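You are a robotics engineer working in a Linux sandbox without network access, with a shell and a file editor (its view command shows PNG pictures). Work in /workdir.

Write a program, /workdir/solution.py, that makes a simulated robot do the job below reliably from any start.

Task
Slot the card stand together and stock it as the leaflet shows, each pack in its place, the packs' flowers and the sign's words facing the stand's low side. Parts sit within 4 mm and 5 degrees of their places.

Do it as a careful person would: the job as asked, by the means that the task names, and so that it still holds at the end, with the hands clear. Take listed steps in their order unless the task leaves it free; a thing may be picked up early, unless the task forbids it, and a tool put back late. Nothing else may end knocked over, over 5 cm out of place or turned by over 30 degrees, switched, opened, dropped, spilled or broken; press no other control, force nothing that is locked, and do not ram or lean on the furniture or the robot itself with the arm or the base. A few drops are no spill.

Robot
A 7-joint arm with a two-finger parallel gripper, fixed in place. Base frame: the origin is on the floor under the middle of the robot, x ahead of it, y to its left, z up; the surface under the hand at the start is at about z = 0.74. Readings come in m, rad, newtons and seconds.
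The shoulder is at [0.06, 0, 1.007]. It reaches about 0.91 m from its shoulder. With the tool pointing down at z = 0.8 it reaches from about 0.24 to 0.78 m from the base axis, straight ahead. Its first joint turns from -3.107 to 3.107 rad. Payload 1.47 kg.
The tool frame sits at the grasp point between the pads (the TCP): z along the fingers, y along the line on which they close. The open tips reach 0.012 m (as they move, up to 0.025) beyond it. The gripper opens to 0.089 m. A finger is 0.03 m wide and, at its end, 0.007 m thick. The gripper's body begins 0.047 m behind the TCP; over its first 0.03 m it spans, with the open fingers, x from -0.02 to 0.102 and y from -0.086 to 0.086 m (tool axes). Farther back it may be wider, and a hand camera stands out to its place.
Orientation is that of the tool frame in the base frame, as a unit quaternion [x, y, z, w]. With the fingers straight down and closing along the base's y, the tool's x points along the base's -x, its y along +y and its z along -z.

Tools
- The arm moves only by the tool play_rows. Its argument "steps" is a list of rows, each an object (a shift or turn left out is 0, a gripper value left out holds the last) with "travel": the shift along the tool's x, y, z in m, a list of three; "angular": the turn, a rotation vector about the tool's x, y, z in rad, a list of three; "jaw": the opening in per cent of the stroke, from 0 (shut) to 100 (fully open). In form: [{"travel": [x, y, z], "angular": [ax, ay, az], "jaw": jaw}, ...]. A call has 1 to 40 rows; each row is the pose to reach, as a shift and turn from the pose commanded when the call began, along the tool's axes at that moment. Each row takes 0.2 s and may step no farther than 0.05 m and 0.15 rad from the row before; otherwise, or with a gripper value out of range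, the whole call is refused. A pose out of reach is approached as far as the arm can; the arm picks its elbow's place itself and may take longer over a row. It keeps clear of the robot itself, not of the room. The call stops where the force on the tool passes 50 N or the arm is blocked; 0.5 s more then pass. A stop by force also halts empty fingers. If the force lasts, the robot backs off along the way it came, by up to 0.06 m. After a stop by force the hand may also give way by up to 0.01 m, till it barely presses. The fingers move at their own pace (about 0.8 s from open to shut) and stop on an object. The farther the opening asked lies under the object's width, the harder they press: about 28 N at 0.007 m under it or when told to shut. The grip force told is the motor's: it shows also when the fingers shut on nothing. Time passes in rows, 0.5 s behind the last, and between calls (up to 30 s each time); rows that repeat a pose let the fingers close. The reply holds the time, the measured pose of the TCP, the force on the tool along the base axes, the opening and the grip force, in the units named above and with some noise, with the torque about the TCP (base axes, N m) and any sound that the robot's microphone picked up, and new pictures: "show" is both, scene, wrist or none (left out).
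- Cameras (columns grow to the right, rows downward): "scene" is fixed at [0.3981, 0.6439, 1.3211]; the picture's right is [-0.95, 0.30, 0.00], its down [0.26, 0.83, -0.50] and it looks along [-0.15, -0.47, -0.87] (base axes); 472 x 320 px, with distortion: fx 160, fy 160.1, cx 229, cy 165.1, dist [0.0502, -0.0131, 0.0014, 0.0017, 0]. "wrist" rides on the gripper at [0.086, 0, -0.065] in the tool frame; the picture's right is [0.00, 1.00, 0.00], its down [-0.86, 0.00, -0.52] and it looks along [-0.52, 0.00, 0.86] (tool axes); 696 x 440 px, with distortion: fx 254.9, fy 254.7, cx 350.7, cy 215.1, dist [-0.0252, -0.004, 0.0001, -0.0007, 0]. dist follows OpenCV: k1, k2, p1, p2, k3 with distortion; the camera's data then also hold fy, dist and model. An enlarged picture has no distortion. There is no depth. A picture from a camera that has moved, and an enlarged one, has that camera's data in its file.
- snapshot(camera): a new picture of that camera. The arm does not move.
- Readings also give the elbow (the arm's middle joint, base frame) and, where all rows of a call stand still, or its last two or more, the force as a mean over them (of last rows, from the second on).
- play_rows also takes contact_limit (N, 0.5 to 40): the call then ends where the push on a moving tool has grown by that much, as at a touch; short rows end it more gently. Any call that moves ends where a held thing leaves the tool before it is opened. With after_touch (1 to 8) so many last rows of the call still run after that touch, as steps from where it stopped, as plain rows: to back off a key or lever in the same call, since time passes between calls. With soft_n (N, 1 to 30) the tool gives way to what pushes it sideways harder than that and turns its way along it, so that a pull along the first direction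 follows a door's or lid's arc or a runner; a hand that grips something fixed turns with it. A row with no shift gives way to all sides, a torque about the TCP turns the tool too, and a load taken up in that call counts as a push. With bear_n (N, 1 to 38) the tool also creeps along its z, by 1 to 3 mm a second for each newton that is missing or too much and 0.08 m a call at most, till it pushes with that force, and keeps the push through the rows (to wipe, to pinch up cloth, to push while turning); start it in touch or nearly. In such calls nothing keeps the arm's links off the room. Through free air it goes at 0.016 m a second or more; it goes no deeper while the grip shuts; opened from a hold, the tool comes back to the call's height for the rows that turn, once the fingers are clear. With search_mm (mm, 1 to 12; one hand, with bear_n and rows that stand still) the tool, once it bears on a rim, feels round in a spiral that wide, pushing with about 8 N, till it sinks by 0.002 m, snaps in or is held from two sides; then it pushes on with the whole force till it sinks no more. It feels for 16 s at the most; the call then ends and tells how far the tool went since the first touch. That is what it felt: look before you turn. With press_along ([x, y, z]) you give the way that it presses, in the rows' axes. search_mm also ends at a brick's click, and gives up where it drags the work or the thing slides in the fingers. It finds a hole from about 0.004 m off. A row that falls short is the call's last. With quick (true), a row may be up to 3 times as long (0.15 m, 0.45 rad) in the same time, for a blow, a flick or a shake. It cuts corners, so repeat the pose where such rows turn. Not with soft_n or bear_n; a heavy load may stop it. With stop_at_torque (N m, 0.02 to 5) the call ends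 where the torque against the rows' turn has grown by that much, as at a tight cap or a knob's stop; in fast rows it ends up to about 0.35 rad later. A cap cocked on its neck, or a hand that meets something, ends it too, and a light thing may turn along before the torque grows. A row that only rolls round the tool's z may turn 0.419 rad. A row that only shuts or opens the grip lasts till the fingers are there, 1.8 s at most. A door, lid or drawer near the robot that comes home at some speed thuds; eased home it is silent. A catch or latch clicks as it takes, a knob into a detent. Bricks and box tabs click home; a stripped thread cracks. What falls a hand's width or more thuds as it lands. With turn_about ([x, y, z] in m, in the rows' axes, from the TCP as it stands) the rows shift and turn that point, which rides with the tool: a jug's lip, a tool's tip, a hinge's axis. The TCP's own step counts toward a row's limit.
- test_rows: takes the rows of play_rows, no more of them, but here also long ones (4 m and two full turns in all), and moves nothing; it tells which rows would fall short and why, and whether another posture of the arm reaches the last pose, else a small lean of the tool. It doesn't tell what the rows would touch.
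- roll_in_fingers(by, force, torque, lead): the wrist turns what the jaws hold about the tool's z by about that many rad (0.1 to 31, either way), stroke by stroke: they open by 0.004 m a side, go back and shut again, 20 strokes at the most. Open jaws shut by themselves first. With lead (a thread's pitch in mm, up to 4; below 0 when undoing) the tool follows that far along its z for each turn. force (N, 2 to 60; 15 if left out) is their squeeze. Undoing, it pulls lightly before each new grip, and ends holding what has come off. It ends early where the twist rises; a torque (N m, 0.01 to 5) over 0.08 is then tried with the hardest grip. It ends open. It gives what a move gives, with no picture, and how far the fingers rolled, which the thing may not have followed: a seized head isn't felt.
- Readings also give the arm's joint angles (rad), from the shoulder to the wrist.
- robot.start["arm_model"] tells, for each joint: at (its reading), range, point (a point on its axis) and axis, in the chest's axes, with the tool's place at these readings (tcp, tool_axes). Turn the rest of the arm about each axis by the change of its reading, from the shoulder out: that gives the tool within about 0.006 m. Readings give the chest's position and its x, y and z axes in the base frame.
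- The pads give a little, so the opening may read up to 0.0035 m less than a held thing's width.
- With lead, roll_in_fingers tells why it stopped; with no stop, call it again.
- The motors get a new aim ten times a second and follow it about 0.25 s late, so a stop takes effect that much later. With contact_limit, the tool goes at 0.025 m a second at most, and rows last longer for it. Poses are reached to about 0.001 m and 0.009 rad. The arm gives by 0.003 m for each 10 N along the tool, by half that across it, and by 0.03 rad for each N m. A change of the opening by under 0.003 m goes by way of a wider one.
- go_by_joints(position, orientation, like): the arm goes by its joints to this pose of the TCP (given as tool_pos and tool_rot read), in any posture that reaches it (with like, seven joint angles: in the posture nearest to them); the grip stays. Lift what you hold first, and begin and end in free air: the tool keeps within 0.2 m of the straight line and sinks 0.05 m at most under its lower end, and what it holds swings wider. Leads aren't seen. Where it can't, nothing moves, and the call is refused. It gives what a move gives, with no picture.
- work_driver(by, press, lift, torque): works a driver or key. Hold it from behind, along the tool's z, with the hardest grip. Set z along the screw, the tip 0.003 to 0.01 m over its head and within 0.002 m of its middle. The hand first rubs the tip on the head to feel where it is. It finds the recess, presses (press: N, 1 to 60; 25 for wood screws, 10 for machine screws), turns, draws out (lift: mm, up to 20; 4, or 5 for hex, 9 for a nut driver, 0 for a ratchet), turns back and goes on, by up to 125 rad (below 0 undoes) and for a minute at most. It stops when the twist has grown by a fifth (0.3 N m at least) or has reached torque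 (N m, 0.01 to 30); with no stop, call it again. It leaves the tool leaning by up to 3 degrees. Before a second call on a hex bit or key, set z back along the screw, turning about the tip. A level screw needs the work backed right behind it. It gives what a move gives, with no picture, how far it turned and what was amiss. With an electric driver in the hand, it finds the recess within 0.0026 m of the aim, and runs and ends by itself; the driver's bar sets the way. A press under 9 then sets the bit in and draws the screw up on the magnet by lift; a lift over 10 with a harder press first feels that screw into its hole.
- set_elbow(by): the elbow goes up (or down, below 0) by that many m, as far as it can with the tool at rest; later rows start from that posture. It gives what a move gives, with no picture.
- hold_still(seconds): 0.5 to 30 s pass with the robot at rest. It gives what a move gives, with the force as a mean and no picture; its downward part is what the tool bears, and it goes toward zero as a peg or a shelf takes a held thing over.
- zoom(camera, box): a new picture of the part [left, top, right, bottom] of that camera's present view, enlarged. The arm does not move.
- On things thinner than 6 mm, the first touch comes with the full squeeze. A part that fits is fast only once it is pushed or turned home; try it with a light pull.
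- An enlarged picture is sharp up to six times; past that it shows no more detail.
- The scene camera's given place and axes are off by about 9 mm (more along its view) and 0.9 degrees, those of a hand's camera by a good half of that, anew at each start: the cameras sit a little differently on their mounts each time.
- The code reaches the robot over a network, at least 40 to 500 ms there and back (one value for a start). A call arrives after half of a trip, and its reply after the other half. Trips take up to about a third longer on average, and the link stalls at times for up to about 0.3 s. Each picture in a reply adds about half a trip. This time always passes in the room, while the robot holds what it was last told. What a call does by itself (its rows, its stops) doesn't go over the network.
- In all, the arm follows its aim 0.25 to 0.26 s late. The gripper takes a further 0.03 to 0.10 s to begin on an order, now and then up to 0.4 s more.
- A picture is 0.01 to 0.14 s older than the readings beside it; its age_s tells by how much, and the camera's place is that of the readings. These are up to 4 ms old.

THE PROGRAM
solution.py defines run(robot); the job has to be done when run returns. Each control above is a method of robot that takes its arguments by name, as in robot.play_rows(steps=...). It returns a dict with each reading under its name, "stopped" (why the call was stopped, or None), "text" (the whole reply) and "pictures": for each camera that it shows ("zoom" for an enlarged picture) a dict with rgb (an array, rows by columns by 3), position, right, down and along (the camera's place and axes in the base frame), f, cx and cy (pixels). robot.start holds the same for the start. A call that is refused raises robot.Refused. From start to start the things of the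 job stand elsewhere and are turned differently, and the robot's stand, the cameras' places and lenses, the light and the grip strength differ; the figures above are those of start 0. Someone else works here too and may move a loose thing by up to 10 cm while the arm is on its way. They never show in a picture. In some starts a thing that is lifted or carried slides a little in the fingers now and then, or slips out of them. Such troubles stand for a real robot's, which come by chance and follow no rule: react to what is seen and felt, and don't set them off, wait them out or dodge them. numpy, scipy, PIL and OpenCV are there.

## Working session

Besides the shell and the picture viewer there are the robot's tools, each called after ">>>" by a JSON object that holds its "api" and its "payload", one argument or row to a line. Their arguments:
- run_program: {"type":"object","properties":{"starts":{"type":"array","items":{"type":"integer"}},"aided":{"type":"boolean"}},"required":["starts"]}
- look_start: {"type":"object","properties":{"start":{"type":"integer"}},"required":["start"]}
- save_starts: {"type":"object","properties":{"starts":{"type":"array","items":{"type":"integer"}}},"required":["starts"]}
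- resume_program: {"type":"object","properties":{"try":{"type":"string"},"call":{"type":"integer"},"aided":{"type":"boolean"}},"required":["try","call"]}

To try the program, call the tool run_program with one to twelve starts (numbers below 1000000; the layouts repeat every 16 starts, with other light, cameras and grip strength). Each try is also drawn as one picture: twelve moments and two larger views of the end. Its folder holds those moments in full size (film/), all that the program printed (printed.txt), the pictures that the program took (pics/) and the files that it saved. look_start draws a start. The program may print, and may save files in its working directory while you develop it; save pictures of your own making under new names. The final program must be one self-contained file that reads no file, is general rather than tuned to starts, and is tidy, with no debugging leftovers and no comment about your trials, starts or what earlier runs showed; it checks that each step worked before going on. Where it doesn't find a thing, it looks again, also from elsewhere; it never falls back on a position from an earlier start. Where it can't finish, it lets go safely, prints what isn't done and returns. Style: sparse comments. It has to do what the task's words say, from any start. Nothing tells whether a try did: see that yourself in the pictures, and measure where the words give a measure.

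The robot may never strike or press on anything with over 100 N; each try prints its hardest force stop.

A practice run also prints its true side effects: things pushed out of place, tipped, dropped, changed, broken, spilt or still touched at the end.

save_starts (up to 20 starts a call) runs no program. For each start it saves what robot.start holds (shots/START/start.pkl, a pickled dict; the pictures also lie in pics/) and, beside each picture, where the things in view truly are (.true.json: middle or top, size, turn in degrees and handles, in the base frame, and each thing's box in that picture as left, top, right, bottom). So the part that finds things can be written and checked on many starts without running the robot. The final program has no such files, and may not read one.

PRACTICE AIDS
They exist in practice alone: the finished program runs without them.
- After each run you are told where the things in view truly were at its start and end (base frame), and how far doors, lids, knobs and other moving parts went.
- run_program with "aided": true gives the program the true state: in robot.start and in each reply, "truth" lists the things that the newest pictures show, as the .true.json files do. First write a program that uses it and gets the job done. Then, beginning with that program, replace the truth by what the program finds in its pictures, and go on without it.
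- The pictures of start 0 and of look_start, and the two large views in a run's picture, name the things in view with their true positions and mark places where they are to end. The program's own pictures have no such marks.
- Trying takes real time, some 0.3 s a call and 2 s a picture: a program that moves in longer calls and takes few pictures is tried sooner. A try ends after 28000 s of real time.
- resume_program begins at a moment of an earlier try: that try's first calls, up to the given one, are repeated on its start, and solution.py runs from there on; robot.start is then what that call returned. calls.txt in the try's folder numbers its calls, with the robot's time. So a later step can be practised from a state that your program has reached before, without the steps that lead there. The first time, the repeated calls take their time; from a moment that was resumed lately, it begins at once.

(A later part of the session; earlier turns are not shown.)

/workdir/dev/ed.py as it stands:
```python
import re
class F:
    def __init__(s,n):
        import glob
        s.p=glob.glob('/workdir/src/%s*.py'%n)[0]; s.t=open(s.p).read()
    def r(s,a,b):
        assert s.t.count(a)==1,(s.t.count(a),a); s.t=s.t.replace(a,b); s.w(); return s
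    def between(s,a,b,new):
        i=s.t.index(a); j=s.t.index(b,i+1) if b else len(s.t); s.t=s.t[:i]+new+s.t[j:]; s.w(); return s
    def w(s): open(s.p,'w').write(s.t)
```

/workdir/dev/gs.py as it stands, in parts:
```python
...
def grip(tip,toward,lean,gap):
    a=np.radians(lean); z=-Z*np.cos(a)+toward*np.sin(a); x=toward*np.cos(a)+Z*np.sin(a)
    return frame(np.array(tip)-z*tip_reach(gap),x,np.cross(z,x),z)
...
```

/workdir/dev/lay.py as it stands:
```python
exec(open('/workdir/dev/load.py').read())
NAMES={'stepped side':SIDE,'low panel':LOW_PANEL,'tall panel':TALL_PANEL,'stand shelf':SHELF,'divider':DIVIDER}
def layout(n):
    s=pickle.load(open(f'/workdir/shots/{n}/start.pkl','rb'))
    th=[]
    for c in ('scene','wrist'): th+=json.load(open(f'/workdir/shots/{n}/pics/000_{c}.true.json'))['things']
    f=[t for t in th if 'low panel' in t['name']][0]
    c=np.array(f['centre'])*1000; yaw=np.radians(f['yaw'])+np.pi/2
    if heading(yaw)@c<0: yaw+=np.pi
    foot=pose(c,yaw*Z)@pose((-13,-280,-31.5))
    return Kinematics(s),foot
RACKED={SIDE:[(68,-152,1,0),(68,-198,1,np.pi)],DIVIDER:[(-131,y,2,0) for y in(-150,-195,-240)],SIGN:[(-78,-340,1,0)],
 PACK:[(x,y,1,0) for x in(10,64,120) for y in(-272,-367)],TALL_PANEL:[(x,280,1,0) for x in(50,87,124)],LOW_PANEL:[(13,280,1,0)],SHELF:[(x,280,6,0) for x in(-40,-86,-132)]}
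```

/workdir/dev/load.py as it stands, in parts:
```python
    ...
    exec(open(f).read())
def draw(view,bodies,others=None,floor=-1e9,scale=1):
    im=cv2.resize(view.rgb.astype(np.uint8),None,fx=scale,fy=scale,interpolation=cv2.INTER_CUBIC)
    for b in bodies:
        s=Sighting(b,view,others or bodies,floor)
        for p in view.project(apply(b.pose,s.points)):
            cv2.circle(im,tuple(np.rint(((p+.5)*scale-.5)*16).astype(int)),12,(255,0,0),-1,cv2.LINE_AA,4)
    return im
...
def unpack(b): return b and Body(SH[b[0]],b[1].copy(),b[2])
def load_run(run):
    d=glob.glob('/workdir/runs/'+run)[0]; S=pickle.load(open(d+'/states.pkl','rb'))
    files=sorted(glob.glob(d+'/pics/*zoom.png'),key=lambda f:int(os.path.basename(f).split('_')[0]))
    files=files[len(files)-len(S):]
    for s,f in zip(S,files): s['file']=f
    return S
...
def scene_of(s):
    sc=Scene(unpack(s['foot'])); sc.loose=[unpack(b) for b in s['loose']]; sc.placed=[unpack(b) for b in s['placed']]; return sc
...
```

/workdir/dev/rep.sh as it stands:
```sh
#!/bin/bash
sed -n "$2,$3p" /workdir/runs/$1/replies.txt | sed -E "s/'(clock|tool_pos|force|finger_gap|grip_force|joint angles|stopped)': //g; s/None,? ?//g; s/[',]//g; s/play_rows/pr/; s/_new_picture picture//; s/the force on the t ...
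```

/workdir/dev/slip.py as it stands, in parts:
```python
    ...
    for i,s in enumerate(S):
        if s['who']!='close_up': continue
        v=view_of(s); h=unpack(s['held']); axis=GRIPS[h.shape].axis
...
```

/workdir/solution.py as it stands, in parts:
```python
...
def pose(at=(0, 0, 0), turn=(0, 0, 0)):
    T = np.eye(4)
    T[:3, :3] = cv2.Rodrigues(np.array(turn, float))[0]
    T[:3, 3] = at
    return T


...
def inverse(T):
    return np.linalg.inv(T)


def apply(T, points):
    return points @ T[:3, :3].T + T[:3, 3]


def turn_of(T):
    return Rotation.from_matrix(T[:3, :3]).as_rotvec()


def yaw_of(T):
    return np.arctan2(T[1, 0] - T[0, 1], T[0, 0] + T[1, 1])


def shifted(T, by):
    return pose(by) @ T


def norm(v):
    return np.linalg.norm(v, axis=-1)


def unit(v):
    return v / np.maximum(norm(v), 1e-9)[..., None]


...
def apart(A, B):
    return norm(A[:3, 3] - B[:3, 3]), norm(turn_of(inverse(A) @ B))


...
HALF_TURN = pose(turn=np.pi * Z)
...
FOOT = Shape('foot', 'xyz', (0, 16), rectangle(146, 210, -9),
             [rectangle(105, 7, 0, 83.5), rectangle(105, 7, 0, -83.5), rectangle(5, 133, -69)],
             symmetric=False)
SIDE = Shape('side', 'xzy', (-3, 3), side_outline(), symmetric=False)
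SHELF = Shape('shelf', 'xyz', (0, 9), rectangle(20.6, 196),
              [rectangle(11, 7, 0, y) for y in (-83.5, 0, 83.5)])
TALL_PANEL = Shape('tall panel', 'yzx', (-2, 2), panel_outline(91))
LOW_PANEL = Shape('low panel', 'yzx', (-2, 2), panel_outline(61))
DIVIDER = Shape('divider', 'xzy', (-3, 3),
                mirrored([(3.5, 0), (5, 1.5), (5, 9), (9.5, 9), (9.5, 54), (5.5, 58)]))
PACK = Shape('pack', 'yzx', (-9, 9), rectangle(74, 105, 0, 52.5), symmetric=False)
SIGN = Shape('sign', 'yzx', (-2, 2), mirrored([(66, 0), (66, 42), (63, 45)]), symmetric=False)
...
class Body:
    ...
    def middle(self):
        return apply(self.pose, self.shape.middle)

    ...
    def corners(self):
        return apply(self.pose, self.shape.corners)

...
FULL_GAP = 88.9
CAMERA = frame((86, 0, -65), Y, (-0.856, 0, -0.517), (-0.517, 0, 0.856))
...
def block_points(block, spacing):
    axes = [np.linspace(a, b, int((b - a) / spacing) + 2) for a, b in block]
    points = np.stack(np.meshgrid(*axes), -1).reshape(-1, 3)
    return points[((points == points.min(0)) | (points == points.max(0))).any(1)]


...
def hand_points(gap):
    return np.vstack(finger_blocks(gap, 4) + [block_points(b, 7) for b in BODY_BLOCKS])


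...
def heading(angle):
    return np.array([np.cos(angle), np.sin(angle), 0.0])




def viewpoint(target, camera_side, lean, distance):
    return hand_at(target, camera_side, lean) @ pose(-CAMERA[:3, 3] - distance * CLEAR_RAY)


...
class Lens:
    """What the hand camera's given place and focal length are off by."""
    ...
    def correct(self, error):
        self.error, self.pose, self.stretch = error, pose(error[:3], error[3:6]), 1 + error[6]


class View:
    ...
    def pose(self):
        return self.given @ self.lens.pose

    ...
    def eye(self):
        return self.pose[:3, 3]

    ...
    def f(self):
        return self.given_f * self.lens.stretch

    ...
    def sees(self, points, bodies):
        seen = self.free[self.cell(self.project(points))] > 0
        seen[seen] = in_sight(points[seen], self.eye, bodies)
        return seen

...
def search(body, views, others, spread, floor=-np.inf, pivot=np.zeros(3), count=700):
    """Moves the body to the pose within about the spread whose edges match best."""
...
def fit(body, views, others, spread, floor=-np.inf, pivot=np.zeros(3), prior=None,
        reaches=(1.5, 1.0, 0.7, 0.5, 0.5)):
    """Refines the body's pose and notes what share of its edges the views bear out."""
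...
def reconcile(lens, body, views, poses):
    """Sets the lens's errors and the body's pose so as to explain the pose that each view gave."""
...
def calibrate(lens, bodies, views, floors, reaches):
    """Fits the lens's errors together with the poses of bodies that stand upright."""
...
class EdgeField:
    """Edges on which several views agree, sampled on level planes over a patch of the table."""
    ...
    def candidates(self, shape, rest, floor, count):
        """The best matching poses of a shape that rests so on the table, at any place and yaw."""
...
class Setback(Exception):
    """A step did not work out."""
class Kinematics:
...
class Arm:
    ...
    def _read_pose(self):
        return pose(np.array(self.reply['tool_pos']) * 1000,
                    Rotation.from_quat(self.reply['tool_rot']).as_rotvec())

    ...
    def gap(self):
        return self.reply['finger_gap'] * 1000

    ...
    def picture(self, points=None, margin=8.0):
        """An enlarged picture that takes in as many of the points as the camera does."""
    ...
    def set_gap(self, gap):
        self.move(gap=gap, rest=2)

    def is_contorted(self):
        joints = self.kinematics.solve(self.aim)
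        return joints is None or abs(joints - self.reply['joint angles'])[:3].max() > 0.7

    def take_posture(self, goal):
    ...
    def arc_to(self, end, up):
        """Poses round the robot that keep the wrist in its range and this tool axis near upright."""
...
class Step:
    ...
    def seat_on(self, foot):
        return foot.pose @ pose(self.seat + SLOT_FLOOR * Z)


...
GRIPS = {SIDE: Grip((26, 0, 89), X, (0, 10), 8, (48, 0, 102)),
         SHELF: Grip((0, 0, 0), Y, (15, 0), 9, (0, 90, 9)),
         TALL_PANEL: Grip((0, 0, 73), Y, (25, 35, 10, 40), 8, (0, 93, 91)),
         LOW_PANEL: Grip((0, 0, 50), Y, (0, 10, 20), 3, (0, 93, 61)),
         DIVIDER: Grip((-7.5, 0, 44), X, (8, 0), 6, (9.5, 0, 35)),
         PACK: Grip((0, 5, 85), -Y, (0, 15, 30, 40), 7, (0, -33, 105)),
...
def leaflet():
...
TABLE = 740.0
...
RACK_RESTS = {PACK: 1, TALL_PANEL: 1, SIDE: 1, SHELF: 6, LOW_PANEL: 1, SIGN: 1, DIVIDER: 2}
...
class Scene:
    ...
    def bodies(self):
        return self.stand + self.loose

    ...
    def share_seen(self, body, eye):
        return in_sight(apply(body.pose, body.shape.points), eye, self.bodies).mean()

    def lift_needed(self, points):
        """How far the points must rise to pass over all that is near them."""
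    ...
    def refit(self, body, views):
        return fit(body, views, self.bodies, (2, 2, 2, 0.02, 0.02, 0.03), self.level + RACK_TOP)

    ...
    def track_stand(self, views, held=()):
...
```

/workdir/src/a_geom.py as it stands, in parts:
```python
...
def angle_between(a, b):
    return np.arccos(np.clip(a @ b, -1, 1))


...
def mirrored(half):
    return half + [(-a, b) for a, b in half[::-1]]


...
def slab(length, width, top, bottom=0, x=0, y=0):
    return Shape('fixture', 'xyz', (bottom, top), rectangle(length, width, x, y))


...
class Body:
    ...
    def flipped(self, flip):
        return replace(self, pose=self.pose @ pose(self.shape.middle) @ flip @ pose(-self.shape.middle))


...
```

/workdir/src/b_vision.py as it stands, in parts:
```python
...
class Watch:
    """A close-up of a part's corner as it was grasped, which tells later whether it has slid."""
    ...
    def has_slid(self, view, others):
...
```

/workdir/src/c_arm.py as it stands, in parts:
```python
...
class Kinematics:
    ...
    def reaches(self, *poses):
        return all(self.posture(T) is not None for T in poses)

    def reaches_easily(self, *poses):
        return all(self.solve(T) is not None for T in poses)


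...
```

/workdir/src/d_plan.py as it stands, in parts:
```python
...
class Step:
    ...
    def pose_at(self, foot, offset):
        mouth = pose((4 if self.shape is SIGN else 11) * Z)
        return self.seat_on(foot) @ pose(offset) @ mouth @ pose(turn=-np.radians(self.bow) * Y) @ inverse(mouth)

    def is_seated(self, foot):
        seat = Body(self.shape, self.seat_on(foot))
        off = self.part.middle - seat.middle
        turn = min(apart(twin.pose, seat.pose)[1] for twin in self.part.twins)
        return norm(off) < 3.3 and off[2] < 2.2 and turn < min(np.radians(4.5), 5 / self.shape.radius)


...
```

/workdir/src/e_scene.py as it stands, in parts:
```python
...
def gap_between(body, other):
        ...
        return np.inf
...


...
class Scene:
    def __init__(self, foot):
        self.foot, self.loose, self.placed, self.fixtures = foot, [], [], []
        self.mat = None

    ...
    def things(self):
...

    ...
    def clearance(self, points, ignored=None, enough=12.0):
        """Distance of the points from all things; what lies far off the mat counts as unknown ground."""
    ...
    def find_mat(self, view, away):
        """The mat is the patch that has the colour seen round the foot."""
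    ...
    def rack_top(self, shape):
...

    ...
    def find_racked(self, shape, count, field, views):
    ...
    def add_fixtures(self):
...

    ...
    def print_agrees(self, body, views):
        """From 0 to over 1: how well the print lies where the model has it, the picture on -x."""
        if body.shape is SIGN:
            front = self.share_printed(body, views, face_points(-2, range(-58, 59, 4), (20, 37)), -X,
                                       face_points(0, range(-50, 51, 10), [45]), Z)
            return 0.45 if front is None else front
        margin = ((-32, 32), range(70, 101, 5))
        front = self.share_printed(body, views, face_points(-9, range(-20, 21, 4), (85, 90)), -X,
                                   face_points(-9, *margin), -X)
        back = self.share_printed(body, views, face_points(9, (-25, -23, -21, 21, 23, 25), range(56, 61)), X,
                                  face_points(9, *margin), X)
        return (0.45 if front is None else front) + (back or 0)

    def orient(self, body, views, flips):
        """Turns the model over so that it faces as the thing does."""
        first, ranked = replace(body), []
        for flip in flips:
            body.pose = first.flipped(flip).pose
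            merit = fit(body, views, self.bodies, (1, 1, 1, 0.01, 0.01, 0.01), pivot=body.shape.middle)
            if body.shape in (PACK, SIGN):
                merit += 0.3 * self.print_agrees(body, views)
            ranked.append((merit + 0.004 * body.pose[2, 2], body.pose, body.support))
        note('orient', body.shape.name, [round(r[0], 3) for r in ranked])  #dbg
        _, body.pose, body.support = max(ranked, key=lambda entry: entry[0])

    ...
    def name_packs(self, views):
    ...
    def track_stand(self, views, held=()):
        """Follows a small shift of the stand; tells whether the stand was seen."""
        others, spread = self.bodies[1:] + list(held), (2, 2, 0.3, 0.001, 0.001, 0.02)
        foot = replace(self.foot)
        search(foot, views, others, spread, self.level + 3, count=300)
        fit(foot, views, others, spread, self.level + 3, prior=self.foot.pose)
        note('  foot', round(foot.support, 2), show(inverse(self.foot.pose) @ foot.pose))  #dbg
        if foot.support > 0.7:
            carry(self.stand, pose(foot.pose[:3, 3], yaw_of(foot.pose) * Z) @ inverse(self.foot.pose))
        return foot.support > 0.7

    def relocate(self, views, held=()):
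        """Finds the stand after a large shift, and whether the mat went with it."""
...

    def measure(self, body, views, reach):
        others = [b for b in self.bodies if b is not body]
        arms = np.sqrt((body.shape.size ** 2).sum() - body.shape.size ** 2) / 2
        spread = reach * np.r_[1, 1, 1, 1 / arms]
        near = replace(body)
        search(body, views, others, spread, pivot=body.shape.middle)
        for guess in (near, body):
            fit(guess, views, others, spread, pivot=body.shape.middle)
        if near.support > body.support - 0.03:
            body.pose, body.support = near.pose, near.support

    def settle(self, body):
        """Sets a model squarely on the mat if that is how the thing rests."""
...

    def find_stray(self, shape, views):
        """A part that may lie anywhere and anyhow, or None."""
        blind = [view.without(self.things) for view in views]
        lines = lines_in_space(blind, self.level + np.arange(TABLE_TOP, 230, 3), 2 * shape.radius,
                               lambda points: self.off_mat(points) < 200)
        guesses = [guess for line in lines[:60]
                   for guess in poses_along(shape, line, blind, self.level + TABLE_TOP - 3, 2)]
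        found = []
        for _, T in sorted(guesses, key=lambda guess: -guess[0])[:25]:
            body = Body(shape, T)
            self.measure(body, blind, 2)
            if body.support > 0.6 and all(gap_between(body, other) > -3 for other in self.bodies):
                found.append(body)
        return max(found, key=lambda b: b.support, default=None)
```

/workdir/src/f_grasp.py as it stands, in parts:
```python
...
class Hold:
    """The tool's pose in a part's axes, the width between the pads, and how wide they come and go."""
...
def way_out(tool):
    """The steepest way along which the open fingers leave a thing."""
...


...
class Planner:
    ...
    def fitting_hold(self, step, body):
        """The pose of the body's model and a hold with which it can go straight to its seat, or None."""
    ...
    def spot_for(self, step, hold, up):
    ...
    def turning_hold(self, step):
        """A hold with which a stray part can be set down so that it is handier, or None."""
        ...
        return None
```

```bash
cd /workdir && cat > src/g_job.py <<'EOF'


# ---------------------------------------------------------------- the job

WIDE_BERTH = 110
MOST_MOVES = 14
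NUDGES = ((0, 0), (0, 0), (0.7, 0), (-0.7, 0), (0, 0.8), (0, -0.8))


class Job:
    def __init__(self, robot):
        self.arm = Arm(robot)
        self.kinematics = self.arm.kinematics
        self.steps = leaflet()
        self.scene = self.planner = None
        self.held = self.hold = self.watch = None

    # ---- moving about

    def move(self, *waypoints, **how):
        arm = self.arm
        arrived = arm.move(*waypoints, **how)
        if self.held:
            self.held.pose = arm.pose @ inverse(self.hold.tool)
            if arm.gap < max(self.hold.width / 2, self.hold.width - 4) or 'left the tool' in str(arm.reply['stopped']):
                self.held = None
                raise Setback('it slipped out of the fingers')
        return arrived

    def bulk(self, tool, gap, sag):
        """Points of the hand and of what it holds, the latter as if it had slid down a little."""
        points = apply(tool, hand_points(round(max(self.arm.gap, gap or 0)))[::9])
        if not self.held:
            return points
        return np.vstack([points, apply(tool @ inverse(self.hold.tool), self.held.shape.points[::3]) - sag * Z])

    def raised(self, tool, margin):
        return shifted(tool, max(0, self.scene.top + margin - self.bulk(tool, FULL_GAP, 0)[:, 2].min()) * Z)

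    def route(self, goal, gap, berth, margin):
        path = self.arm.arc_to(goal, self.hold.tool[2, :3] if self.held and self.hold.grip else -Z)
        lifts = np.pad([max(0, margin + self.scene.lift_needed(self.bulk(T, gap, margin), berth)) for T in path], 1)
        heights = np.max([lifts[:-2], lifts[1:-1], lifts[2:]], axis=0) + [T[2, 3] for T in path]
        heights = np.minimum(np.maximum.accumulate(heights), np.maximum.accumulate(heights[::-1])[::-1])
        return [shifted(T, (height - T[2, 3]) * Z) for T, height in zip(path, heights)]

    def travel(self, goal, gap=None):
        """Goes to the goal, or as near above it as is clear of everything."""
        arm = self.arm
        for berth, margin in ((WIDE_BERTH, 20), (25, 20), (15, 12), (10, 6))[bool(self.held):]:
            path = self.route(goal, gap, berth, margin)
            if self.kinematics.reaches(*path[::2], path[-1]):
                break
        if self.move(*path, gap=gap, rest=3):
            return
        if not (self.swing_over(goal) and self.move(path[-1], gap=gap, rest=3)):
            raise Setback(f"the arm did not get there ({arm.reply['stopped']})")

    def swing_over(self, goal):
        """Goes high above the goal by the joints, which also sets the elbow right."""
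        above = self.raised(self.arm.aim, 70)
        self.move(above, rest=0)
        return self.arm.pose[2, 3] > above[2, 3] - 15 and self.arm.take_posture(self.raised(goal, 70))

    # ---- looking

    def look_at(self, target, camera_side, lean, distance, points=None):
        """A list with the view from there, empty if that is out of reach."""
        arm, goal = self.arm, viewpoint(target, camera_side, lean, distance)
        if not self.kinematics.reaches_easily(goal):
            return []
        if not self.held and (arm.is_contorted() or apart(arm.aim, goal)[1] > 0.7):
            self.swing_over(goal)
        self.travel(goal, None if self.held else FULL_GAP)
        return [arm.picture(points)]

    def glances(self, body, points, distance, turn=0.0):
        """Views of the body from one side after another, the most telling first."""
        eyes = [body.middle + distance * (0.62 * heading(yaw_of(self.scene.foot.pose) + turn + k * np.pi / 4) + Z)
                for k in range(8)]
        rays = unit(np.array(eyes) - body.middle)
        sides = unit(np.cross(rays, Z))
        merits = ([self.scene.share_seen(body, eye) for eye in eyes]
                  + 0.3 * abs(rays @ body.pose[:3, :3] @ body.shape.basis[2]))
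        for _ in eyes:
            facing = sides @ heading(self.kinematics.bearing(body.middle) + 0.9 * self.kinematics.swing(self.arm.aim))
            k = np.argmax(merits + 0.08 * abs(facing))
            merits[k] = -np.inf
            for view in self.look_at(eyes[k] - distance * Z, np.copysign(1, facing[k]) * sides[k], 10, distance, points):
                merits -= 0.4 * (sides @ sides[k]).clip(0)
                yield view

    def survey(self, swing=0.0):
        mat, views = self.scene.mat, []
        depth, length, _ = mat.shape.size
        box = block_points(((-depth / 2 - 20, depth / 2 + 20), (-170, 170), (0, 110)), 9999)
        stations = np.linspace(70 - length / 2, length / 2 - 70, int(length / 160))
        for lean, row in ((34, stations), (4, stations[::-1])):
            for y in row:
                patch, side = mat.pose @ pose(y * Y), heading(yaw_of(mat.pose) + swing)
                looks = (self.look_at(patch[:3, 3], side, lean + ease * (19 - lean), 370, apply(patch, box))
                         for ease in (0, 0.5, 1))
                views += next(filter(None, looks), [])
        return views

    # ---- finding the kit

    def find_foot(self):
        arm, k = self.arm, self.kinematics
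        first = k.bearing(arm.pose[:3, 3])
        for distance, turn in product((520, 430, 610), (0, -0.6, 0.6, -1.2, 1.2, -1.8, 1.8)):
            side = heading(first + turn)
            target = k.shoulder * (1, 1, 0) + distance * side + (TABLE + 8) * Z
            if not arm.take_posture(viewpoint(target, side, 22, 430)):
                continue
            arm.set_gap(FULL_GAP)
            views = [arm.picture()]
            field = EdgeField(views, pose(target, (first + turn) * Z), (280, 420))
            feet = [Body(FOOT, T) for T in field.candidates(FOOT, np.eye(4), 1, 4)]
            feet += [foot.flipped(HALF_TURN) for foot in feet]
            for foot in feet:
                search(foot, views, [], (6, 6, 12, 0.01, 0.01, 0.05))
                fit(foot, views, [], (9, 9, 15, 0.02, 0.02, 0.1), reaches=(4, 3, 2, 2))
            feet = [f for f in feet if f.support > 0.8 and views[0].sees(f.corners, []).mean() > 0.5]
            if feet:
                return max(feet, key=lambda f: f.support)
        raise Setback('the foot was not found')

    def foot_in(self, view):
        foot = Body(FOOT, self.scene.foot.pose)
        search(foot, [view], [], (10, 10, 10, 0.01, 0.01, 0.02), count=1500)
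        fit(foot, [view], [], (20, 20, 20, 0.04, 0.04, 0.1), reaches=(3, 2, 1, 1, 0.7, 0.5))
        return foot

    def study_foot(self):
        """Looks at the foot from all round, which tells its pose and the lens's errors."""
        foot, views = self.scene.foot, []
        bearing = self.kinematics.bearing(foot.middle)
        overview = self.look_at(foot.middle, heading(bearing), 16, 465)
        for swing, lean, distance in ((1.5, 0, 250), (1.4, 42, 320), (-1.5, 38, 310), (-2.5, 12, 260)):
            views += self.look_at(foot.middle, heading(bearing + swing), lean, distance,
                                  apply(foot.pose, FOOT.corners * 1.3))
        fits = {view: self.foot_in(view) for view in overview + views}
        views = [view for view, body in fits.items() if body.support > SURE]
        note('foot views', [round(b.support, 2) for b in fits.values()])  #dbg
        if len(views) < 4 or not overview:
            raise Setback('the foot was not seen well enough')
        reconcile(self.arm.lens, foot, views, [fits[view].pose for view in views])
        self.scene.orient(foot, views, FLIPS[:2])
        if min(fit(replace(foot), [view], [], (1, 1, 1, 0.003, 0.003, 0.01)) for view in views) < SURE:
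            raise Setback('the views of the foot disagree')
        self.scene.find_mat(overview[0], heading(bearing))
        return views

    def missing(self, shape):
        return sum(s.shape is shape for s in self.steps) - sum(b.shape is shape for b in self.scene.loose)

    def find_kit(self):
        lens = self.arm.lens
        self.scene = scene = Scene(self.find_foot())
        self.planner, foot = Planner(scene, self.kinematics), scene.foot
        views = self.study_foot()
        for swing in (0, 0.9):
            views += self.survey(swing)
            views += self.look_at(foot.middle, scene.mat.pose[:3, 0], 10, 300, apply(foot.pose, FOOT.corners * 1.5))
            again = self.foot_in(views[-1])
            if again.support < SURE or apart(again.pose, foot.pose)[0] > 2:
                raise Setback('the kit was moved meanwhile')
            calibrate(lens, [foot], views, [scene.level + 3], (3, 2, 2, 1.5, 1, 1, 0.7))
            field = EdgeField(views, scene.mat.pose, scene.mat.shape.size[:2] / 2 + 60)
            for shape in RACK_RESTS:
                scene.find_racked(shape, self.missing(shape), field, views)
            if not any(map(self.missing, RACK_RESTS)):
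                break
        for body in scene.loose:
            scene.refit(body, views)
        floors = [scene.level + 3] + [scene.rack_top(body.shape) for body in scene.loose]
        calibrate(lens, scene.things, views, floors, (1, 0.7, 0.5))
        foot.pose = pose(foot.pose[:3, 3], yaw_of(foot.pose) * Z)
        scene.add_fixtures()
        for body in scene.loose:
            if body.shape in (PACK, SIGN):
                scene.orient(body, views, FLIPS[:2])
        scene.name_packs(views)
        note('lens', lens.error * [1, 1, 1, 1e3, 1e3, 1e3, 1e3], show(foot.pose), show(inverse(foot.pose) @ scene.mat.pose), scene.mat.shape.size)  #dbg
        [note(' ', b.shape.name, b.colour, round(b.support, 2), show(inverse(foot.pose) @ b.pose)) for b in scene.loose]  #dbg

    # ---- finding one part

    def inspect(self, step):
        """Measures the step's part afresh; forgets it and says so if it is not there."""
        scene, body, views = self.scene, step.part, []
        near_stand = gap_between(body, scene.foot) < np.inf and norm((body.middle - scene.foot.middle)[:2]) < 110
        points = np.vstack([body.corners - 8, body.corners + 8] + [scene.foot.corners] * int(near_stand))
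        for view in islice(self.glances(body, points, 205, 0.3 * step.misses), 4):
            views.append(view)
            if near_stand:
                scene.track_stand(views)
            scene.measure(body, views, 3)
            note('  seen', round(body.support, 2), show(inverse(step.seat_on(scene.foot)) @ body.pose))  #dbg
            if body.support > 0.8 and step.is_seated(scene.foot):
                break
            if len(views) >= 3 - (body.pose[2, 2] > 0.999) and not 0.5 < body.support < 0.85:
                break
        if body.support > 0.5 and (body.shape in (PACK, SIGN) or not step.is_seated(scene.foot)):
            scene.orient(body, views, FLIPS)
        if body.support < SURE:
            scene.loose.remove(body)
            return False
        scene.settle(body)
        scene.name_packs(views)
        return True

    def rounds_of_views(self, step):
        if step.part:
            place = Body(PACK, pose((*step.part.middle[:2], self.scene.level - 20)))
            box = apply(place.pose, block_points(((-150, 150), (-150, 150), (20, 120)), 9999))
            yield list(islice(self.glances(place, box, 330, 0.3 * step.misses), 5))
        for swing in (0, 1.2, -1.2):
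            yield self.survey(swing + 0.1 * step.misses)

    def search_for(self, step):
        for views in self.rounds_of_views(step):
            for step.part in self.scene.find_strays(step.shape, views)[:3]:
                self.scene.loose.append(step.part)
                if self.inspect(step) and step.part.colour == step.colour:
                    return
        step.part = None
        step.misses += 3
        raise Setback('it was not found')

    # ---- handling one part

    def look_again(self, body, hold):
        arm, scene = self.arm, self.scene
        above = shifted(body.pose @ hold.tool, (body.shape.size[2] - hold.grip.tip[2] + 55) * Z)
        options = [T for T in (above @ pose(-50 * Y), above @ pose(50 * Y)) if self.kinematics.reaches_easily(T)]
        self.travel(max(options, key=lambda T: scene.share_seen(body, (T @ CAMERA)[:3, 3]), default=above),
                    hold.opening)
        before = body.pose
        fit(body, [arm.picture(body.corners, 15)], scene.bodies, (1, 1, 0.2, 0.003, 0.003, 0.02))
        note('  look', round(body.support, 2), show(inverse(before) @ body.pose))  #dbg
        if body.support < SURE:
            body.pose = before
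            raise Setback('it is not where it was')

    def close_up(self):
        return self.arm.picture(apply(self.held.pose, np.array(self.hold.grip.watched, float)), 0)

    def pick(self, body, hold):
        arm, scene, grasp = self.arm, self.scene, body.pose @ hold.tool
        clear = shifted(grasp, 45 * way_out(grasp))
        self.travel(clear, hold.opening)
        body.support = 0.0
        self.move(clear, grasp, pace=4.9, limit=5, rest=1)
        arrived = apart(arm.pose, grasp)[0] < 2.5
        if arrived:
            arm.set_gap(0)
        note('  gap', round(arm.gap, 1), hold.width, arm.reply['force'], show(inverse(grasp) @ arm.pose))  #dbg
        if not (arrived and -3.6 < arm.gap - hold.width < 1.5 and scene.is_as_known(arm.picture())):
            arm.set_gap(hold.opening)
            self.move(shifted(arm.aim, 45 * way_out(grasp)), pace=5, rest=0)
            raise Setback('the fingers did not close on it as planned')
        slid = inverse(grasp) @ arm.pose
        hold.tool = hold.tool @ pose(slid[:3, 3] * (1, 0, 1), turn_of(slid) * Y)
        self.held, self.hold = body, hold
        scene.loose.remove(body)
        if hold.grip:
            view = self.close_up()
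            seen = Body(body.shape, view.tool @ inverse(hold.tool))
            fit(seen, [view], scene.bodies, (1, 1, 1, 0.003, 0.003, 0.01), pivot=np.array(hold.grip.watched[0], float))
            self.watch = Watch(seen, view, scene.bodies, hold.grip.axis)
        if not self.move(shifted(arm.aim, 22 * way_out(grasp)), pace=5, rest=0):
            raise Setback('it did not come free')

    def align(self, step, views):
        """Measures the stand and how the part sits in the fingers."""
        scene, body, hold, axis = self.scene, self.held, self.hold, self.hold.grip.axis
        if self.watch.has_slid(self.close_up(), scene.bodies):
            raise Setback('it has slid in the fingers')
        seated = apply(step.seat_on(scene.foot), step.shape.corners)
        views.append(self.arm.picture(np.vstack([body.corners, seated, scene.foot.corners])))
        body.pose = views[-1].tool @ inverse(hold.tool)
        fit(body, views[-1:], scene.bodies, np.r_[0.3 + 0.2 * axis, 0.01 - 0.005 * axis],
            pivot=np.array(hold.grip.tip, float))
        note('  held', round(body.support, 2), show(hold.tool @ inverse(views[-1].tool) @ body.pose))  #dbg
        hold.tool = inverse(body.pose) @ views[-1].tool
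        if not scene.track_stand(views, [body]):
            raise Setback('the stand is not where it was')

    def insert(self, step):
        foot, views = self.scene.foot, []

        def tool(offset):
            return step.pose_at(foot, offset) @ self.hold.tool

        def height():
            return (inverse(step.seat_on(foot)) @ self.held.pose)[2, 3]

        self.travel(tool(step.way[0]))
        self.align(step, views)
        self.move(tool((*step.way[0][:2], height())), rest=0)
        if not self.move(*map(tool, step.way), pace=4, limit=5):
            raise Setback('it met something on its way in')
        for nudge in NUDGES:
            self.align(step, views)
            start = tool((*nudge, height() - 1))
            if step.halt and self.move(start, tool((*nudge, step.halt)), pace=1.5, limit=9):
                self.align(step, views)
                start = tool((*nudge, height() - 1))
            self.move(start, tool((*nudge, step.drop or -3)), pace=1.5, limit=9, rest=1)
            note('  down', show(inverse(step.seat_on(foot)) @ self.held.pose), self.arm.reply['force'], str(self.arm.reply['stopped'])[:18])  #dbg
            if height() < step.drop + 2.2:
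                return self.release(step.seat_on(foot), self.hold.grip.slack)
            views.clear()
            self.move(shifted(self.arm.aim, 5 * Z), pace=2)
        raise Setback('it does not go in')

    def release(self, at, *slacks):
        body, hold = self.held, self.hold
        body.pose, body.support, self.held = at, 0.0, None
        self.scene.loose.append(body)
        for slack in slacks:
            self.arm.set_gap(hold.width + slack)
        self.move(shifted(self.arm.aim, 36 * way_out(self.arm.aim)), pace=6, rest=0)

    def measure_in_hand(self):
        """Only a part that is wide between the pads shows the camera enough of itself."""
        body, hold = self.held, self.hold
        if hold.width > 8:
            view, axis = self.arm.picture(body.corners, 30), abs(hold.tool[:3, 1])
            seen, pads = Body(body.shape, view.tool @ inverse(hold.tool)), apply(hold.tool, 18 * Z)
            spread = np.r_[7 - 6.6 * axis, 0.005 + 0.12 * axis]
            search(seen, [view], self.scene.bodies, spread, pivot=pads, count=3000)
            fit(seen, [view], self.scene.bodies, spread, pivot=pads)
            note('  in hand', round(seen.support, 2), show(hold.tool @ inverse(view.tool) @ seen.pose))  #dbg
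            if seen.support > SURE:
                hold.tool = inverse(seen.pose) @ view.tool

    def set_down(self, step):
        spots = (self.planner.spot_for(step, self.hold, up) for up in RESTS[step.shape])
        spot = next((T for T in spots if T is not None), None)
        if spot is None:
            raise Setback('there is no room to set it down')
        note('  spot', show(inverse(self.scene.foot.pose) @ spot))  #dbg
        self.travel(spot @ self.hold.tool)
        self.measure_in_hand()
        above = shifted(spot, (self.held.corners[:, 2].min() - self.scene.level) * Z)
        self.move(above @ self.hold.tool, rest=0)
        self.move(shifted(spot, -3 * Z) @ self.hold.tool, pace=2.5, limit=6 if self.hold.width < 8 else 3, rest=1)
        note('  set', show(inverse(spot) @ self.held.pose), self.arm.reply['force'])  #dbg
        self.release(spot, 3.2, self.hold.opening - self.hold.width)

    # ---- the steps

    def advance(self, step):
        """Takes the step's part one move nearer to its seat, or tells that it is there."""
        scene = self.scene
        if step.part is None:
            step.part = min((b for b in scene.loose if (b.shape, b.colour) == (step.shape, step.colour)),
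                            key=lambda b: norm(b.middle - self.kinematics.shoulder), default=None)
        known = step.part in scene.loose and step.part.support > SURE
        if not known and not (step.part in scene.loose and self.inspect(step)):
            self.search_for(step)
        body = step.part
        if step.is_seated(scene.foot):
            body.pose = step.seat_on(scene.foot)
            scene.loose.remove(body)
            scene.placed.append(body)
            return True
        fitting = self.planner.fitting_hold(step, body)
        body.pose, hold = fitting or (body.pose, self.planner.turning_hold(step))
        if hold is None:
            body.support = 0.0
            raise Setback('the hand cannot get hold of it')
        note('  hold', bool(fitting), hold.width, hold.opening, show(hold.tool), 'lean', round(np.degrees(angle_between((body.pose @ hold.tool)[:3, 2], -Z))))  #dbg
        if fitting and known:
            self.look_again(body, hold)
        self.pick(body, hold)
        (self.insert if fitting else self.set_down)(step)
        return False

    def recover(self, step):
        scene, held = self.scene, [self.held] if self.held else []
        self.travel(self.arm.aim)
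        if not scene.track_stand([self.arm.picture(scene.foot.corners, 15)], held):
            self.move(self.raised(self.arm.aim, 40))
            side = heading(yaw_of(scene.mat.pose) + 0.2 * step.misses)
            views = [view for y in (-200, 0, 200) for view in self.look_at(apply(scene.mat.pose, y * Y), side, 16, 450)]
            if not scene.relocate(views, held):
                raise Setback('the stand was not found')
        if self.held:
            self.set_down(step)

    def complete(self, step):
        upset = False
        note(step.name, self.arm.reply['clock'], 'call', self.arm.robot.calls)  #dbg
        for moves in range(MOST_MOVES):
            if moves + step.misses > MOST_MOVES:
                break
            try:
                if upset:
                    self.recover(step)
                upset = False
                if self.advance(step):
                    return
            except Setback as setback:
                print(f'{step.name}: {setback}')
                step.misses, upset = step.misses + 1, True
        raise Setback(f'the {step.name} could not be put in its place')

    def set_up(self):
        for _ in range(3):
            try:
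                return self.find_kit()
            except Setback as setback:
                print(f'finding the kit: {setback}')
        raise Setback('the kit was not found')

    def review(self):
        """Looks at the whole stand; parts that are out of their seats count as loose again."""
        scene = self.scene
        whole = Body(PACK, scene.foot.pose @ pose(40 * Z))
        views = list(islice(self.glances(whole, np.vstack([b.corners for b in scene.stand]), 250), 4))
        if not scene.track_stand(views):
            scene.relocate(views)
        for body in list(scene.placed):
            seen = replace(body)
            scene.measure(seen, views, 1, body)
            note('review', body.shape.name, round(seen.support, 2), show(inverse(body.pose) @ seen.pose), scene.print_agrees(body, views) if body.shape in (PACK, SIGN) else '')  #dbg
            if seen.support < 0.5 or norm(seen.middle - body.middle) > 3.5:
                body.support = 0.0
                scene.placed.remove(body)
                scene.loose.append(body)

    def open_steps(self):
        return [step for step in self.steps if not self.scene or step.part not in self.scene.placed]

    def work(self):
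        self.set_up()
        for _ in range(2):
            for step in self.open_steps():
                self.complete(step)
            self.review()
            if not self.open_steps():
                return

    def leave(self):
        """Lowers what is still held until it rests, lets go and takes the hand clear."""
        if self.held:
            self.arm.move(shifted(self.arm.aim, -300 * Z), pace=4, limit=4)
            self.release(self.held.pose, 8)
        if self.scene:
            self.arm.move(self.raised(self.arm.aim, 80))


def run(robot):
    job = Job(robot)
    try:
        job.work()
    except (Setback, robot.Refused) as trouble:
        print(f'Stopped: {trouble}.')
    job.leave()
    undone = ', '.join(step.name for step in job.open_steps())
    print(f'Not done: {undone}.' if undone else 'The stand is built and stocked.')
EOF
python3 - <<'EOF'
exec(open('/workdir/dev/ed.py').read())
e=F('e')
e.r("""    def measure(self, body, views, reach):
        others = [b for b in self.bodies if b is not body]
""","""    def is_as_known(self, view):
        \"\"\"Whether the things in view, taken together, are where they are thought to be.\"\"\"
        group = replace(self.foot, riders=tuple(self.things[1:]))
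        support = fit(group, [view], self.bodies[1:], np.full(6, 1e-4), reaches=(0.7,))
        note('  group', round(support, 2))  #dbg
        return support > 0.6

    def measure(self, body, views, reach, ignored=None):
        others = [b for b in self.bodies if b not in (body, ignored)]
""")
e.r('''    def find_stray(self, shape, views):
        """A part that may lie anywhere and anyhow, or None."""''','''    def find_strays(self, shape, views):
        """Likely poses of a part that may lie anywhere and anyhow, the likeliest first."""''')
e.r("""        return max(found, key=lambda b: b.support, default=None)
""","""        found.sort(key=lambda body: -body.support)
        found = [b for k, b in enumerate(found) if all(norm(b.middle - other.middle) > 5 for other in found[:k])]
        [note('  stray', round(b.support, 2), show(inverse(self.foot.pose) @ b.pose)) for b in found[:4]]  #dbg
        return found
""")
e.r("        return (0.45 if front is None else front) + (back or 0)","        return (0.45 if front is None else front) + min(back or 0, 0.25)")
e.r("""        if foot.support > 0.7:
            carry""","""        if foot.support > SURE:
            carry""").r("return foot.support > 0.7","return foot.support > SURE")
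e.r("ranked.append((merit + 0.004 * body.pose[2, 2], body.pose, body.support))","ranked.append((merit + 0.004 * (body.pose[2, 2] + (not ranked)), body.pose, body.support))")
EOF
cat > dev/build.sh <<'EOF'
#!/bin/bash
cd /workdir
if [ "$1" = final ]; then cat src/[a-z]_*.py | grep -v '#dbg$' > solution.py
else cat src/[a-z]_*.py dev/tail_debug.py > solution.py; [ -n "$1" ] && echo "$1" >> solution.py; fi
python3 -c "exec(open('/workdir/solution.py').read())"
EOF
cat > dev/tail_debug.py <<'EOF'


# ---- development harness
import builtins, pickle, time, traceback, base64, zlib
np.set_printoptions(precision=2, suppress=True, linewidth=200, legacy='1.25')
_log, _jobs, _states, RESUME, UNTIL = [], [], [], None, None
_SH = {s.name: s for s in (FOOT, SIDE, SHELF, TALL_PANEL, LOW_PANEL, DIVIDER, PACK, SIGN)}
def show(T): return '%s %s' % (T[:3, 3], np.degrees(turn_of(T)))
def note(*a): builtins.print(*a, file=_log[0], flush=True)
def print(*a): note('!!', *a, 'call', _jobs[0].arm.robot.calls, 'pic', len(_states)); builtins.print(*a)
def _pack(b):
    s = b.shape
    return (s.name if s.name in _SH else (*s.size[:2], s.span[1], s.span[0], *s.middle[:2]), b.pose.copy(), b.colour, b.support)
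def _unpack(b): return Body(_SH[b[0]] if isinstance(b[0], str) else slab(*b[0]), b[1].copy(), b[2], b[3])
def _state(j):
    s, a = j.scene, j.arm
    d = dict(call=a.robot.calls, gap=a.gap, lens=a.lens.error.copy(), truth=a.robot.truth, biases=list(a.biases[-12:]), step=(j.open_steps() + [j.steps[-1]])[0].name,
             held=j.held and _pack(j.held), in_hand=j.held and inverse(j.hold.tool), kin=dict(a.kinematics.__dict__), cam={k: a.camera[k] for k in ('f', 'cx', 'cy')})
    if s:
        d.update(foot=_pack(s.foot), mat=s.mat and _pack(s.mat), **{k: [_pack(b) for b in getattr(s, k)] for k in ('loose', 'placed', 'fixtures')},
                 parts=[t.part and (s.things.index(t.part) if t.part in s.things else _pack(t.part)) for t in j.steps])
    return d
def _scene(d):
    s = Scene(_unpack(d['foot'])); s.mat = d['mat'] and _unpack(d['mat'])
    for k in ('loose', 'placed', 'fixtures'): setattr(s, k, [_unpack(b) for b in d[k]])
    return s
def _steps(d, s):
    steps = leaflet()
    for t, p in zip(steps, d['parts']): t.part = p and (s.things[p] if isinstance(p, int) else _unpack(p))
    return steps
_run, _init, _picture, _complete, _set_up = run, Job.__init__, Arm.picture, Job.complete, Job.set_up
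def _job_init(self, robot):
    _jobs.append(self)
    if not RESUME: return _init(self, robot)
    d = pickle.loads(zlib.decompress(base64.b64decode(RESUME)))
    a = self.arm = Arm.__new__(Arm); a.robot, a.reply, a.lens, a.biases = robot, robot.start, Lens(), d['biases']
    a.lens.correct(d['lens']); a.camera = dict(d['cam'], rgb=np.zeros((440, 696, 3)))
    a.kinematics = self.kinematics = Kinematics.__new__(Kinematics); a.kinematics.__dict__ = d['kin']
    a.reply = robot.hold_still(seconds=0.5); a.aim = a.pose
    self.scene = _scene(d); self.planner = Planner(self.scene, a.kinematics); self.steps = _steps(d, self.scene)
    self.held = self.hold = self.watch = None
    Job.set_up = lambda self: None
def _new_picture(self, *a, **k):
    v = _picture(self, *a, **k); j = _jobs[0]
    _states.append(dict(_state(j), who=[f.name for f in traceback.extract_stack()[-5:-1]]))
    if j.held and self.robot.truth and _states[-1]['who'][-1] in ('close_up', 'measure_in_hand'):
        T = v.tool @ inverse(j.hold.tool); m = apply(T, j.held.shape.middle)
        t = min(self.robot.truth, key=lambda t: norm(np.array(t['centre']) * 1000 - m))
        off = (np.array(t['centre']) * 1000 - m + np.mean(self.biases, 0)[:3]) @ T[:3, :3]
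        if 2 < norm(off) < 30: note('    TRUE SLIP', t['name'], off, t.get('tilt'))
    return v
def _new_complete(self, step):
    if step.name == UNTIL: raise Setback('until')
    _complete(self, step)
    pickle.dump(_states, open('states.pkl', 'wb'))
Job.__init__, Arm.picture, Job.complete = _job_init, _new_picture, _new_complete
class _Spy:
    def __init__(s, r): s.r, s.calls, s.truth, s.start, s.Refused, s.f = r, 0, None, r.start, r.Refused, open('replies.txt', 'w')
    def __getattr__(s, n):
        def call(**k):
            s.calls += 1
            try: r = getattr(s.r, n)(**k)
            except s.Refused as e:
                builtins.print(s.calls, n, 'REFUSED', e, file=s.f, flush=True); note('REFUSED', n, e); raise
            s.truth = r.get('truth')
            builtins.print(s.calls, n, [f.name for f in traceback.extract_stack()[-5:-1] if f.name != 'move'], len(k.get('steps', ())), {q: r.get(q) for q in ('clock', 'tool_pos', 'force', 'finger_gap', 'grip_force', 'joint angles', 'stopped')},
                           [l for l in r['text'].split('\n') if 'sound' in l.lower() or 'hear' in l.lower() or 'short' in l.lower()], file=s.f, flush=True)
            return r
        return call
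def run(robot):
    _log.append(open('log.txt', 'w')); t = time.time()
    try: _run(_Spy(robot))
    except Exception:
        note(traceback.format_exc()); builtins.print(traceback.format_exc()[-400:])
    builtins.print('real', round(time.time() - t), 'cpu', round(time.process_time()))
    pickle.dump(_states, open('states.pkl', 'wb'))
EOF
python3 - <<'EOF'
import re
t=open('/workdir/dev/load.py').read()
t=t.replace("def draw(","exec(open('/workdir/dev/tail_debug.py').read()); print=note=builtins.print; Job.__init__=_init; Arm.picture=_picture\ndef draw(",1)
t=re.sub(r"def unpack.*\n","unpack=_unpack; scene_of=_scene\n",t)
t=re.sub(r"def scene_of.*\n.*\n","",t)
open('/workdir/dev/load.py','w').write(t)
EOF
cat > dev/plan_test.py <<'EOF'
exec(open('/workdir/dev/lay.py').read())
def kit(n):
    k,foot=layout(n); sc=Scene(Body(FOOT,foot)); sc.mat=Body(slab(332,856,MAT_TOP,TABLE_TOP),foot@pose((-20,-4,0)))
    cols=iter(['purple','yellow','orange','pink','green','blue'])
    for sh,L in RACKED.items():
        for x,y,z,a in L: sc.loose.append(Body(sh,foot@pose((x,y,z),(a+np.pi*(sh is SIGN))*Z),next(cols) if sh is PACK else '',1))
    sc.add_fixtures(); return k,sc,Planner(sc,k)
def assign(st,sc,k):
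    st.part=min((b for b in sc.loose if (b.shape,b.colour)==(st.shape,st.colour)),key=lambda b:norm(b.middle-k.shoulder))
def place(st,sc):
    sc.loose.remove(st.part); st.part.pose=st.seat_on(sc.foot); sc.placed.append(st.part)
if __name__=='__main__' and 'plan_test' in sys.argv[0]:
  for n in (0,3,4,5,6,10,11,12):
    k,sc,pl=kit(n); out=[]; t=time.time()
    for st in leaflet():
        assign(st,sc,k); r=pl.fitting_hold(st,st.part)
        out.append('NONE' if r is None else '%d%s/%d'%(round(np.degrees(angle_between(r[1].tool[:3,2],-Z))),'m'*(r[1].grip is not GRIPS[st.shape]),r[1].opening-r[1].width+.1))
        place(st,sc)
    print(n,*out,round(time.time()-t,1))
EOF
dev/build.sh && python3 dev/plan_test.py
```

```text
0 0/14 0/14 15/14 15/14 7/4 25/14 25/14 25/14 0/14 8/14 8/14 8/14 0/14 0/14 0/14 15/14 0/14 0/14 40/14 0.5
3 0/14 0/14 15/14 15/14 7/4 25/14 25/14 25/14 0/14 8/14 8/14 8/14 0/14 0/14 0/14 15/14 0/14 0/14 40/14 0.6
4 0/14 0/14 15/14 15/14 7/4 25/14 25/14 25/14 0/14 8/14 8/14 8/14 15/14 0/14 0/14 NONE 0/14 0/14 40m/14 1.1
5 0/14 0/14 15/14 15/14 7/4 25/14 25/14 25/14 0/14 8/14 8/14 8/14 0/14 0/14 0/14 15/14 0/14 0/14 40m/14 0.6
6 0/14 0/14 15/14 15/14 7/4 25/14 25/14 40/14 0/14 8/14 8/14 8/14 15/14 30/14 0/14 NONE 0/14 0/14 40/14 1.2
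10 0/14 0/14 15/14 15/14 7/4 25/14 25/14 25/14 0/14 8/14 8/14 8/14 0/14 0/14 0/14 0/14 0/14 0/14 40m/14 0.6
11 0/14 0/14 15/14 15/14 7/4 25/14 25/14 25/14 0/14 8/14 8/14 8/14 0/14 0/14 0/14 0/14 0/14 0/14 40/14 0.5
12 0/14 0/14 15/14 15/14 7/4 25/14 25/14 25/14 0/14 8/14 8/14 8/14 15/14 15/14 15/14 NONE 0/14 0/14 40m/14 1.1
```

```bash
cd /workdir && cat > /tmp/t1.py <<'EOF'
exec(open('/workdir/dev/plan_test.py').read())
def near(sc,P,ig): return min((round(float(b.distance(P).min()),1),b.shape.name) for b in sc.bodies if b is not ig)
for n in (4,6,12):
    k,sc,pl=kit(n)
    for st in leaflet():
        assign(st,sc,k)
        if st.name=='blue pack' or (n==4 and st.name in('back shelf',)):
          for g in (GRIPS[st.shape],GRIPS[st.shape].mirrored())[:1]:
            w=st.shape.size@g.axis
            for lean in g.leans+((22,45) if st.shape is PACK else (0,)):
                t=g.tool(lean,w); G=st.part.pose@t; S=st.seat_on(sc.foot)@t
                print(n,st.name,lean,near(sc,apply(S,hand_points(w+g.slack)),st.part),near(sc,apply(G,hand_points(w+14)),st.part),[int(k.reaches(shifted(G,h*Z))) for h in(0,40,80,100,120,140)],k.reaches(S),round(sc.clearance(apply(G,hand_points(w)),st.part),1))
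        place(st,sc)
EOF
python3 /tmp/t1.py
```

```text
4 back shelf 15 (18.2, 'shelf') (-0.5, 'low panel') [1, 1, 1, 1, 1, 1] True 0.0
4 back shelf 7 (19.8, 'shelf') (0.2, 'low panel') [1, 1, 1, 1, 1, 1] True 2.5
4 back shelf 0 (21.3, 'shelf') (1.5, 'low panel') [1, 1, 1, 1, 1, 1] True 2.9
4 blue pack 0 (5.0, 'pack') (30.7, 'pack') [0, 0, 0, 0, 0, 0] True 12.0
4 blue pack 15 (2.0, 'pack') (29.8, 'pack') [1, 1, 1, 1, 0, 0] True 12.0
4 blue pack 30 (-1.0, 'pack') (21.4, 'pack') [1, 1, 1, 1, 1, 1] True 12.0
4 blue pack 40 (-2.0, 'pack') (12.5, 'pack') [1, 1, 1, 1, 1, 1] True 12.0
4 blue pack 22 (0.5, 'pack') (29.1, 'pack') [1, 1, 1, 1, 1, 1] True 12.0
4 blue pack 45 (-2.0, 'pack') (8.5, 'pack') [1, 1, 1, 1, 1, 1] True 8.5
6 blue pack 0 (5.0, 'pack') (30.7, 'pack') [0, 0, 0, 0, 0, 0] True 12.0
6 blue pack 15 (2.0, 'pack') (29.8, 'pack') [0, 0, 0, 0, 0, 0] True 12.0
6 blue pack 30 (-1.0, 'pack') (21.4, 'pack') [1, 1, 1, 1, 0, 0] True 12.0
6 blue pack 40 (-2.0, 'pack') (12.5, 'pack') [1, 1, 1, 1, 1, 1] True 12.0
6 blue pack 22 (0.5, 'pack') (29.1, 'pack') [1, 1, 0, 0, 0, 0] True 12.0
6 blue pack 45 (-2.0, 'pack') (8.5, 'pack') [1, 1, 1, 1, 1, 1] True 8.5
12 blue pack 0 (5.0, 'pack') (30.7, 'pack') [0, 0, 0, 0, 0, 0] True 12.0
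12 blue pack 15 (2.0, 'pack') (29.8, 'pack') [0, 0, 0, 0, 0, 0] True 12.0
12 blue pack 30 (-1.0, 'pack') (21.4, 'pack') [1, 1, 1, 1, 1, 1] True 12.0
12 blue pack 40 (-2.0, 'pack') (12.5, 'pack') [1, 1, 1, 1, 1, 1] True 12.0
12 blue pack 22 (0.5, 'pack') (29.1, 'pack') [1, 1, 1, 0, 0, 0] True 12.0
12 blue pack 45 (-2.0, 'pack') (8.5, 'pack') [1, 1, 1, 1, 1, 1] True 8.5
```

```bash
cd /workdir && python3 - <<'EOF'
exec(open('/workdir/dev/ed.py').read())
F('f').between("        for (reaches, margin, slack), T, grip, lean in product(","            grasp, seated =","""        for (reaches, margin, slack), T, grip, lean, rise in product(
                ((k.reaches_easily, 1.4, 14), (k.reaches, 1.2, 8), (k.reaches, 0.5, 4)),
                poses, (usual, usual.mirrored()), usual.leans, (0, 2, 3.5, 5)):
            hold = Hold(shifted(grip.tool(lean, width), rise * Z), width, width + slack, grip)
""").r("step.part, 1) > 0.5","step.part) > grip.slack / 6")
EOF
dev/build.sh && python3 dev/plan_test.py
```

```text
0 0/14 0/14 15/14 15/14 15/14 25/14 25/14 25/14 0/14 8/14 8/14 8/14 0/14 0/14 0/14 15/14 0/14 0/14 40/14 0.5
3 0/14 0/14 15/14 15/14 15/14 25/14 25/14 25/14 0/14 8/14 8/14 8/14 0/14 0/14 0/14 15/14 0/14 0/14 40/14 0.5
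4 0/14 0/14 15/14 15/14 15/14 25/14 25/14 25/14 0/14 8/14 8/14 8/14 15/14 0/14 0/14 30/14 0/14 0/14 40m/14 0.9
5 0/14 0/14 15/14 15/14 15/14 25/14 25/14 25/14 0/14 8/14 8/14 8/14 0/14 0/14 0/14 15/14 0/14 0/14 40m/14 0.7
6 0/14 0/14 15/14 15/14 15/14 25/14 25/14 40/14 0/14 8/14 8/14 8/14 15/14 30/14 0/14 40/14 0/14 0/14 40/14 1.5
10 0/14 0/14 15/14 15/14 15/14 25/14 25/14 25/14 0/14 8/14 8/14 8/14 0/14 0/14 0/14 0/14 0/14 0/14 40m/14 0.5
11 0/14 0/14 15/14 15/14 15/14 25/14 25/14 25/14 0/14 8/14 8/14 8/14 0/14 0/14 0/14 0/14 0/14 0/14 40/14 0.4
12 0/14 0/14 15/14 15/14 15/14 25/14 25/14 25/14 0/14 8/14 8/14 8/14 15/14 15/14 15/14 30/14 0/14 0/14 40m/14 1.2
```

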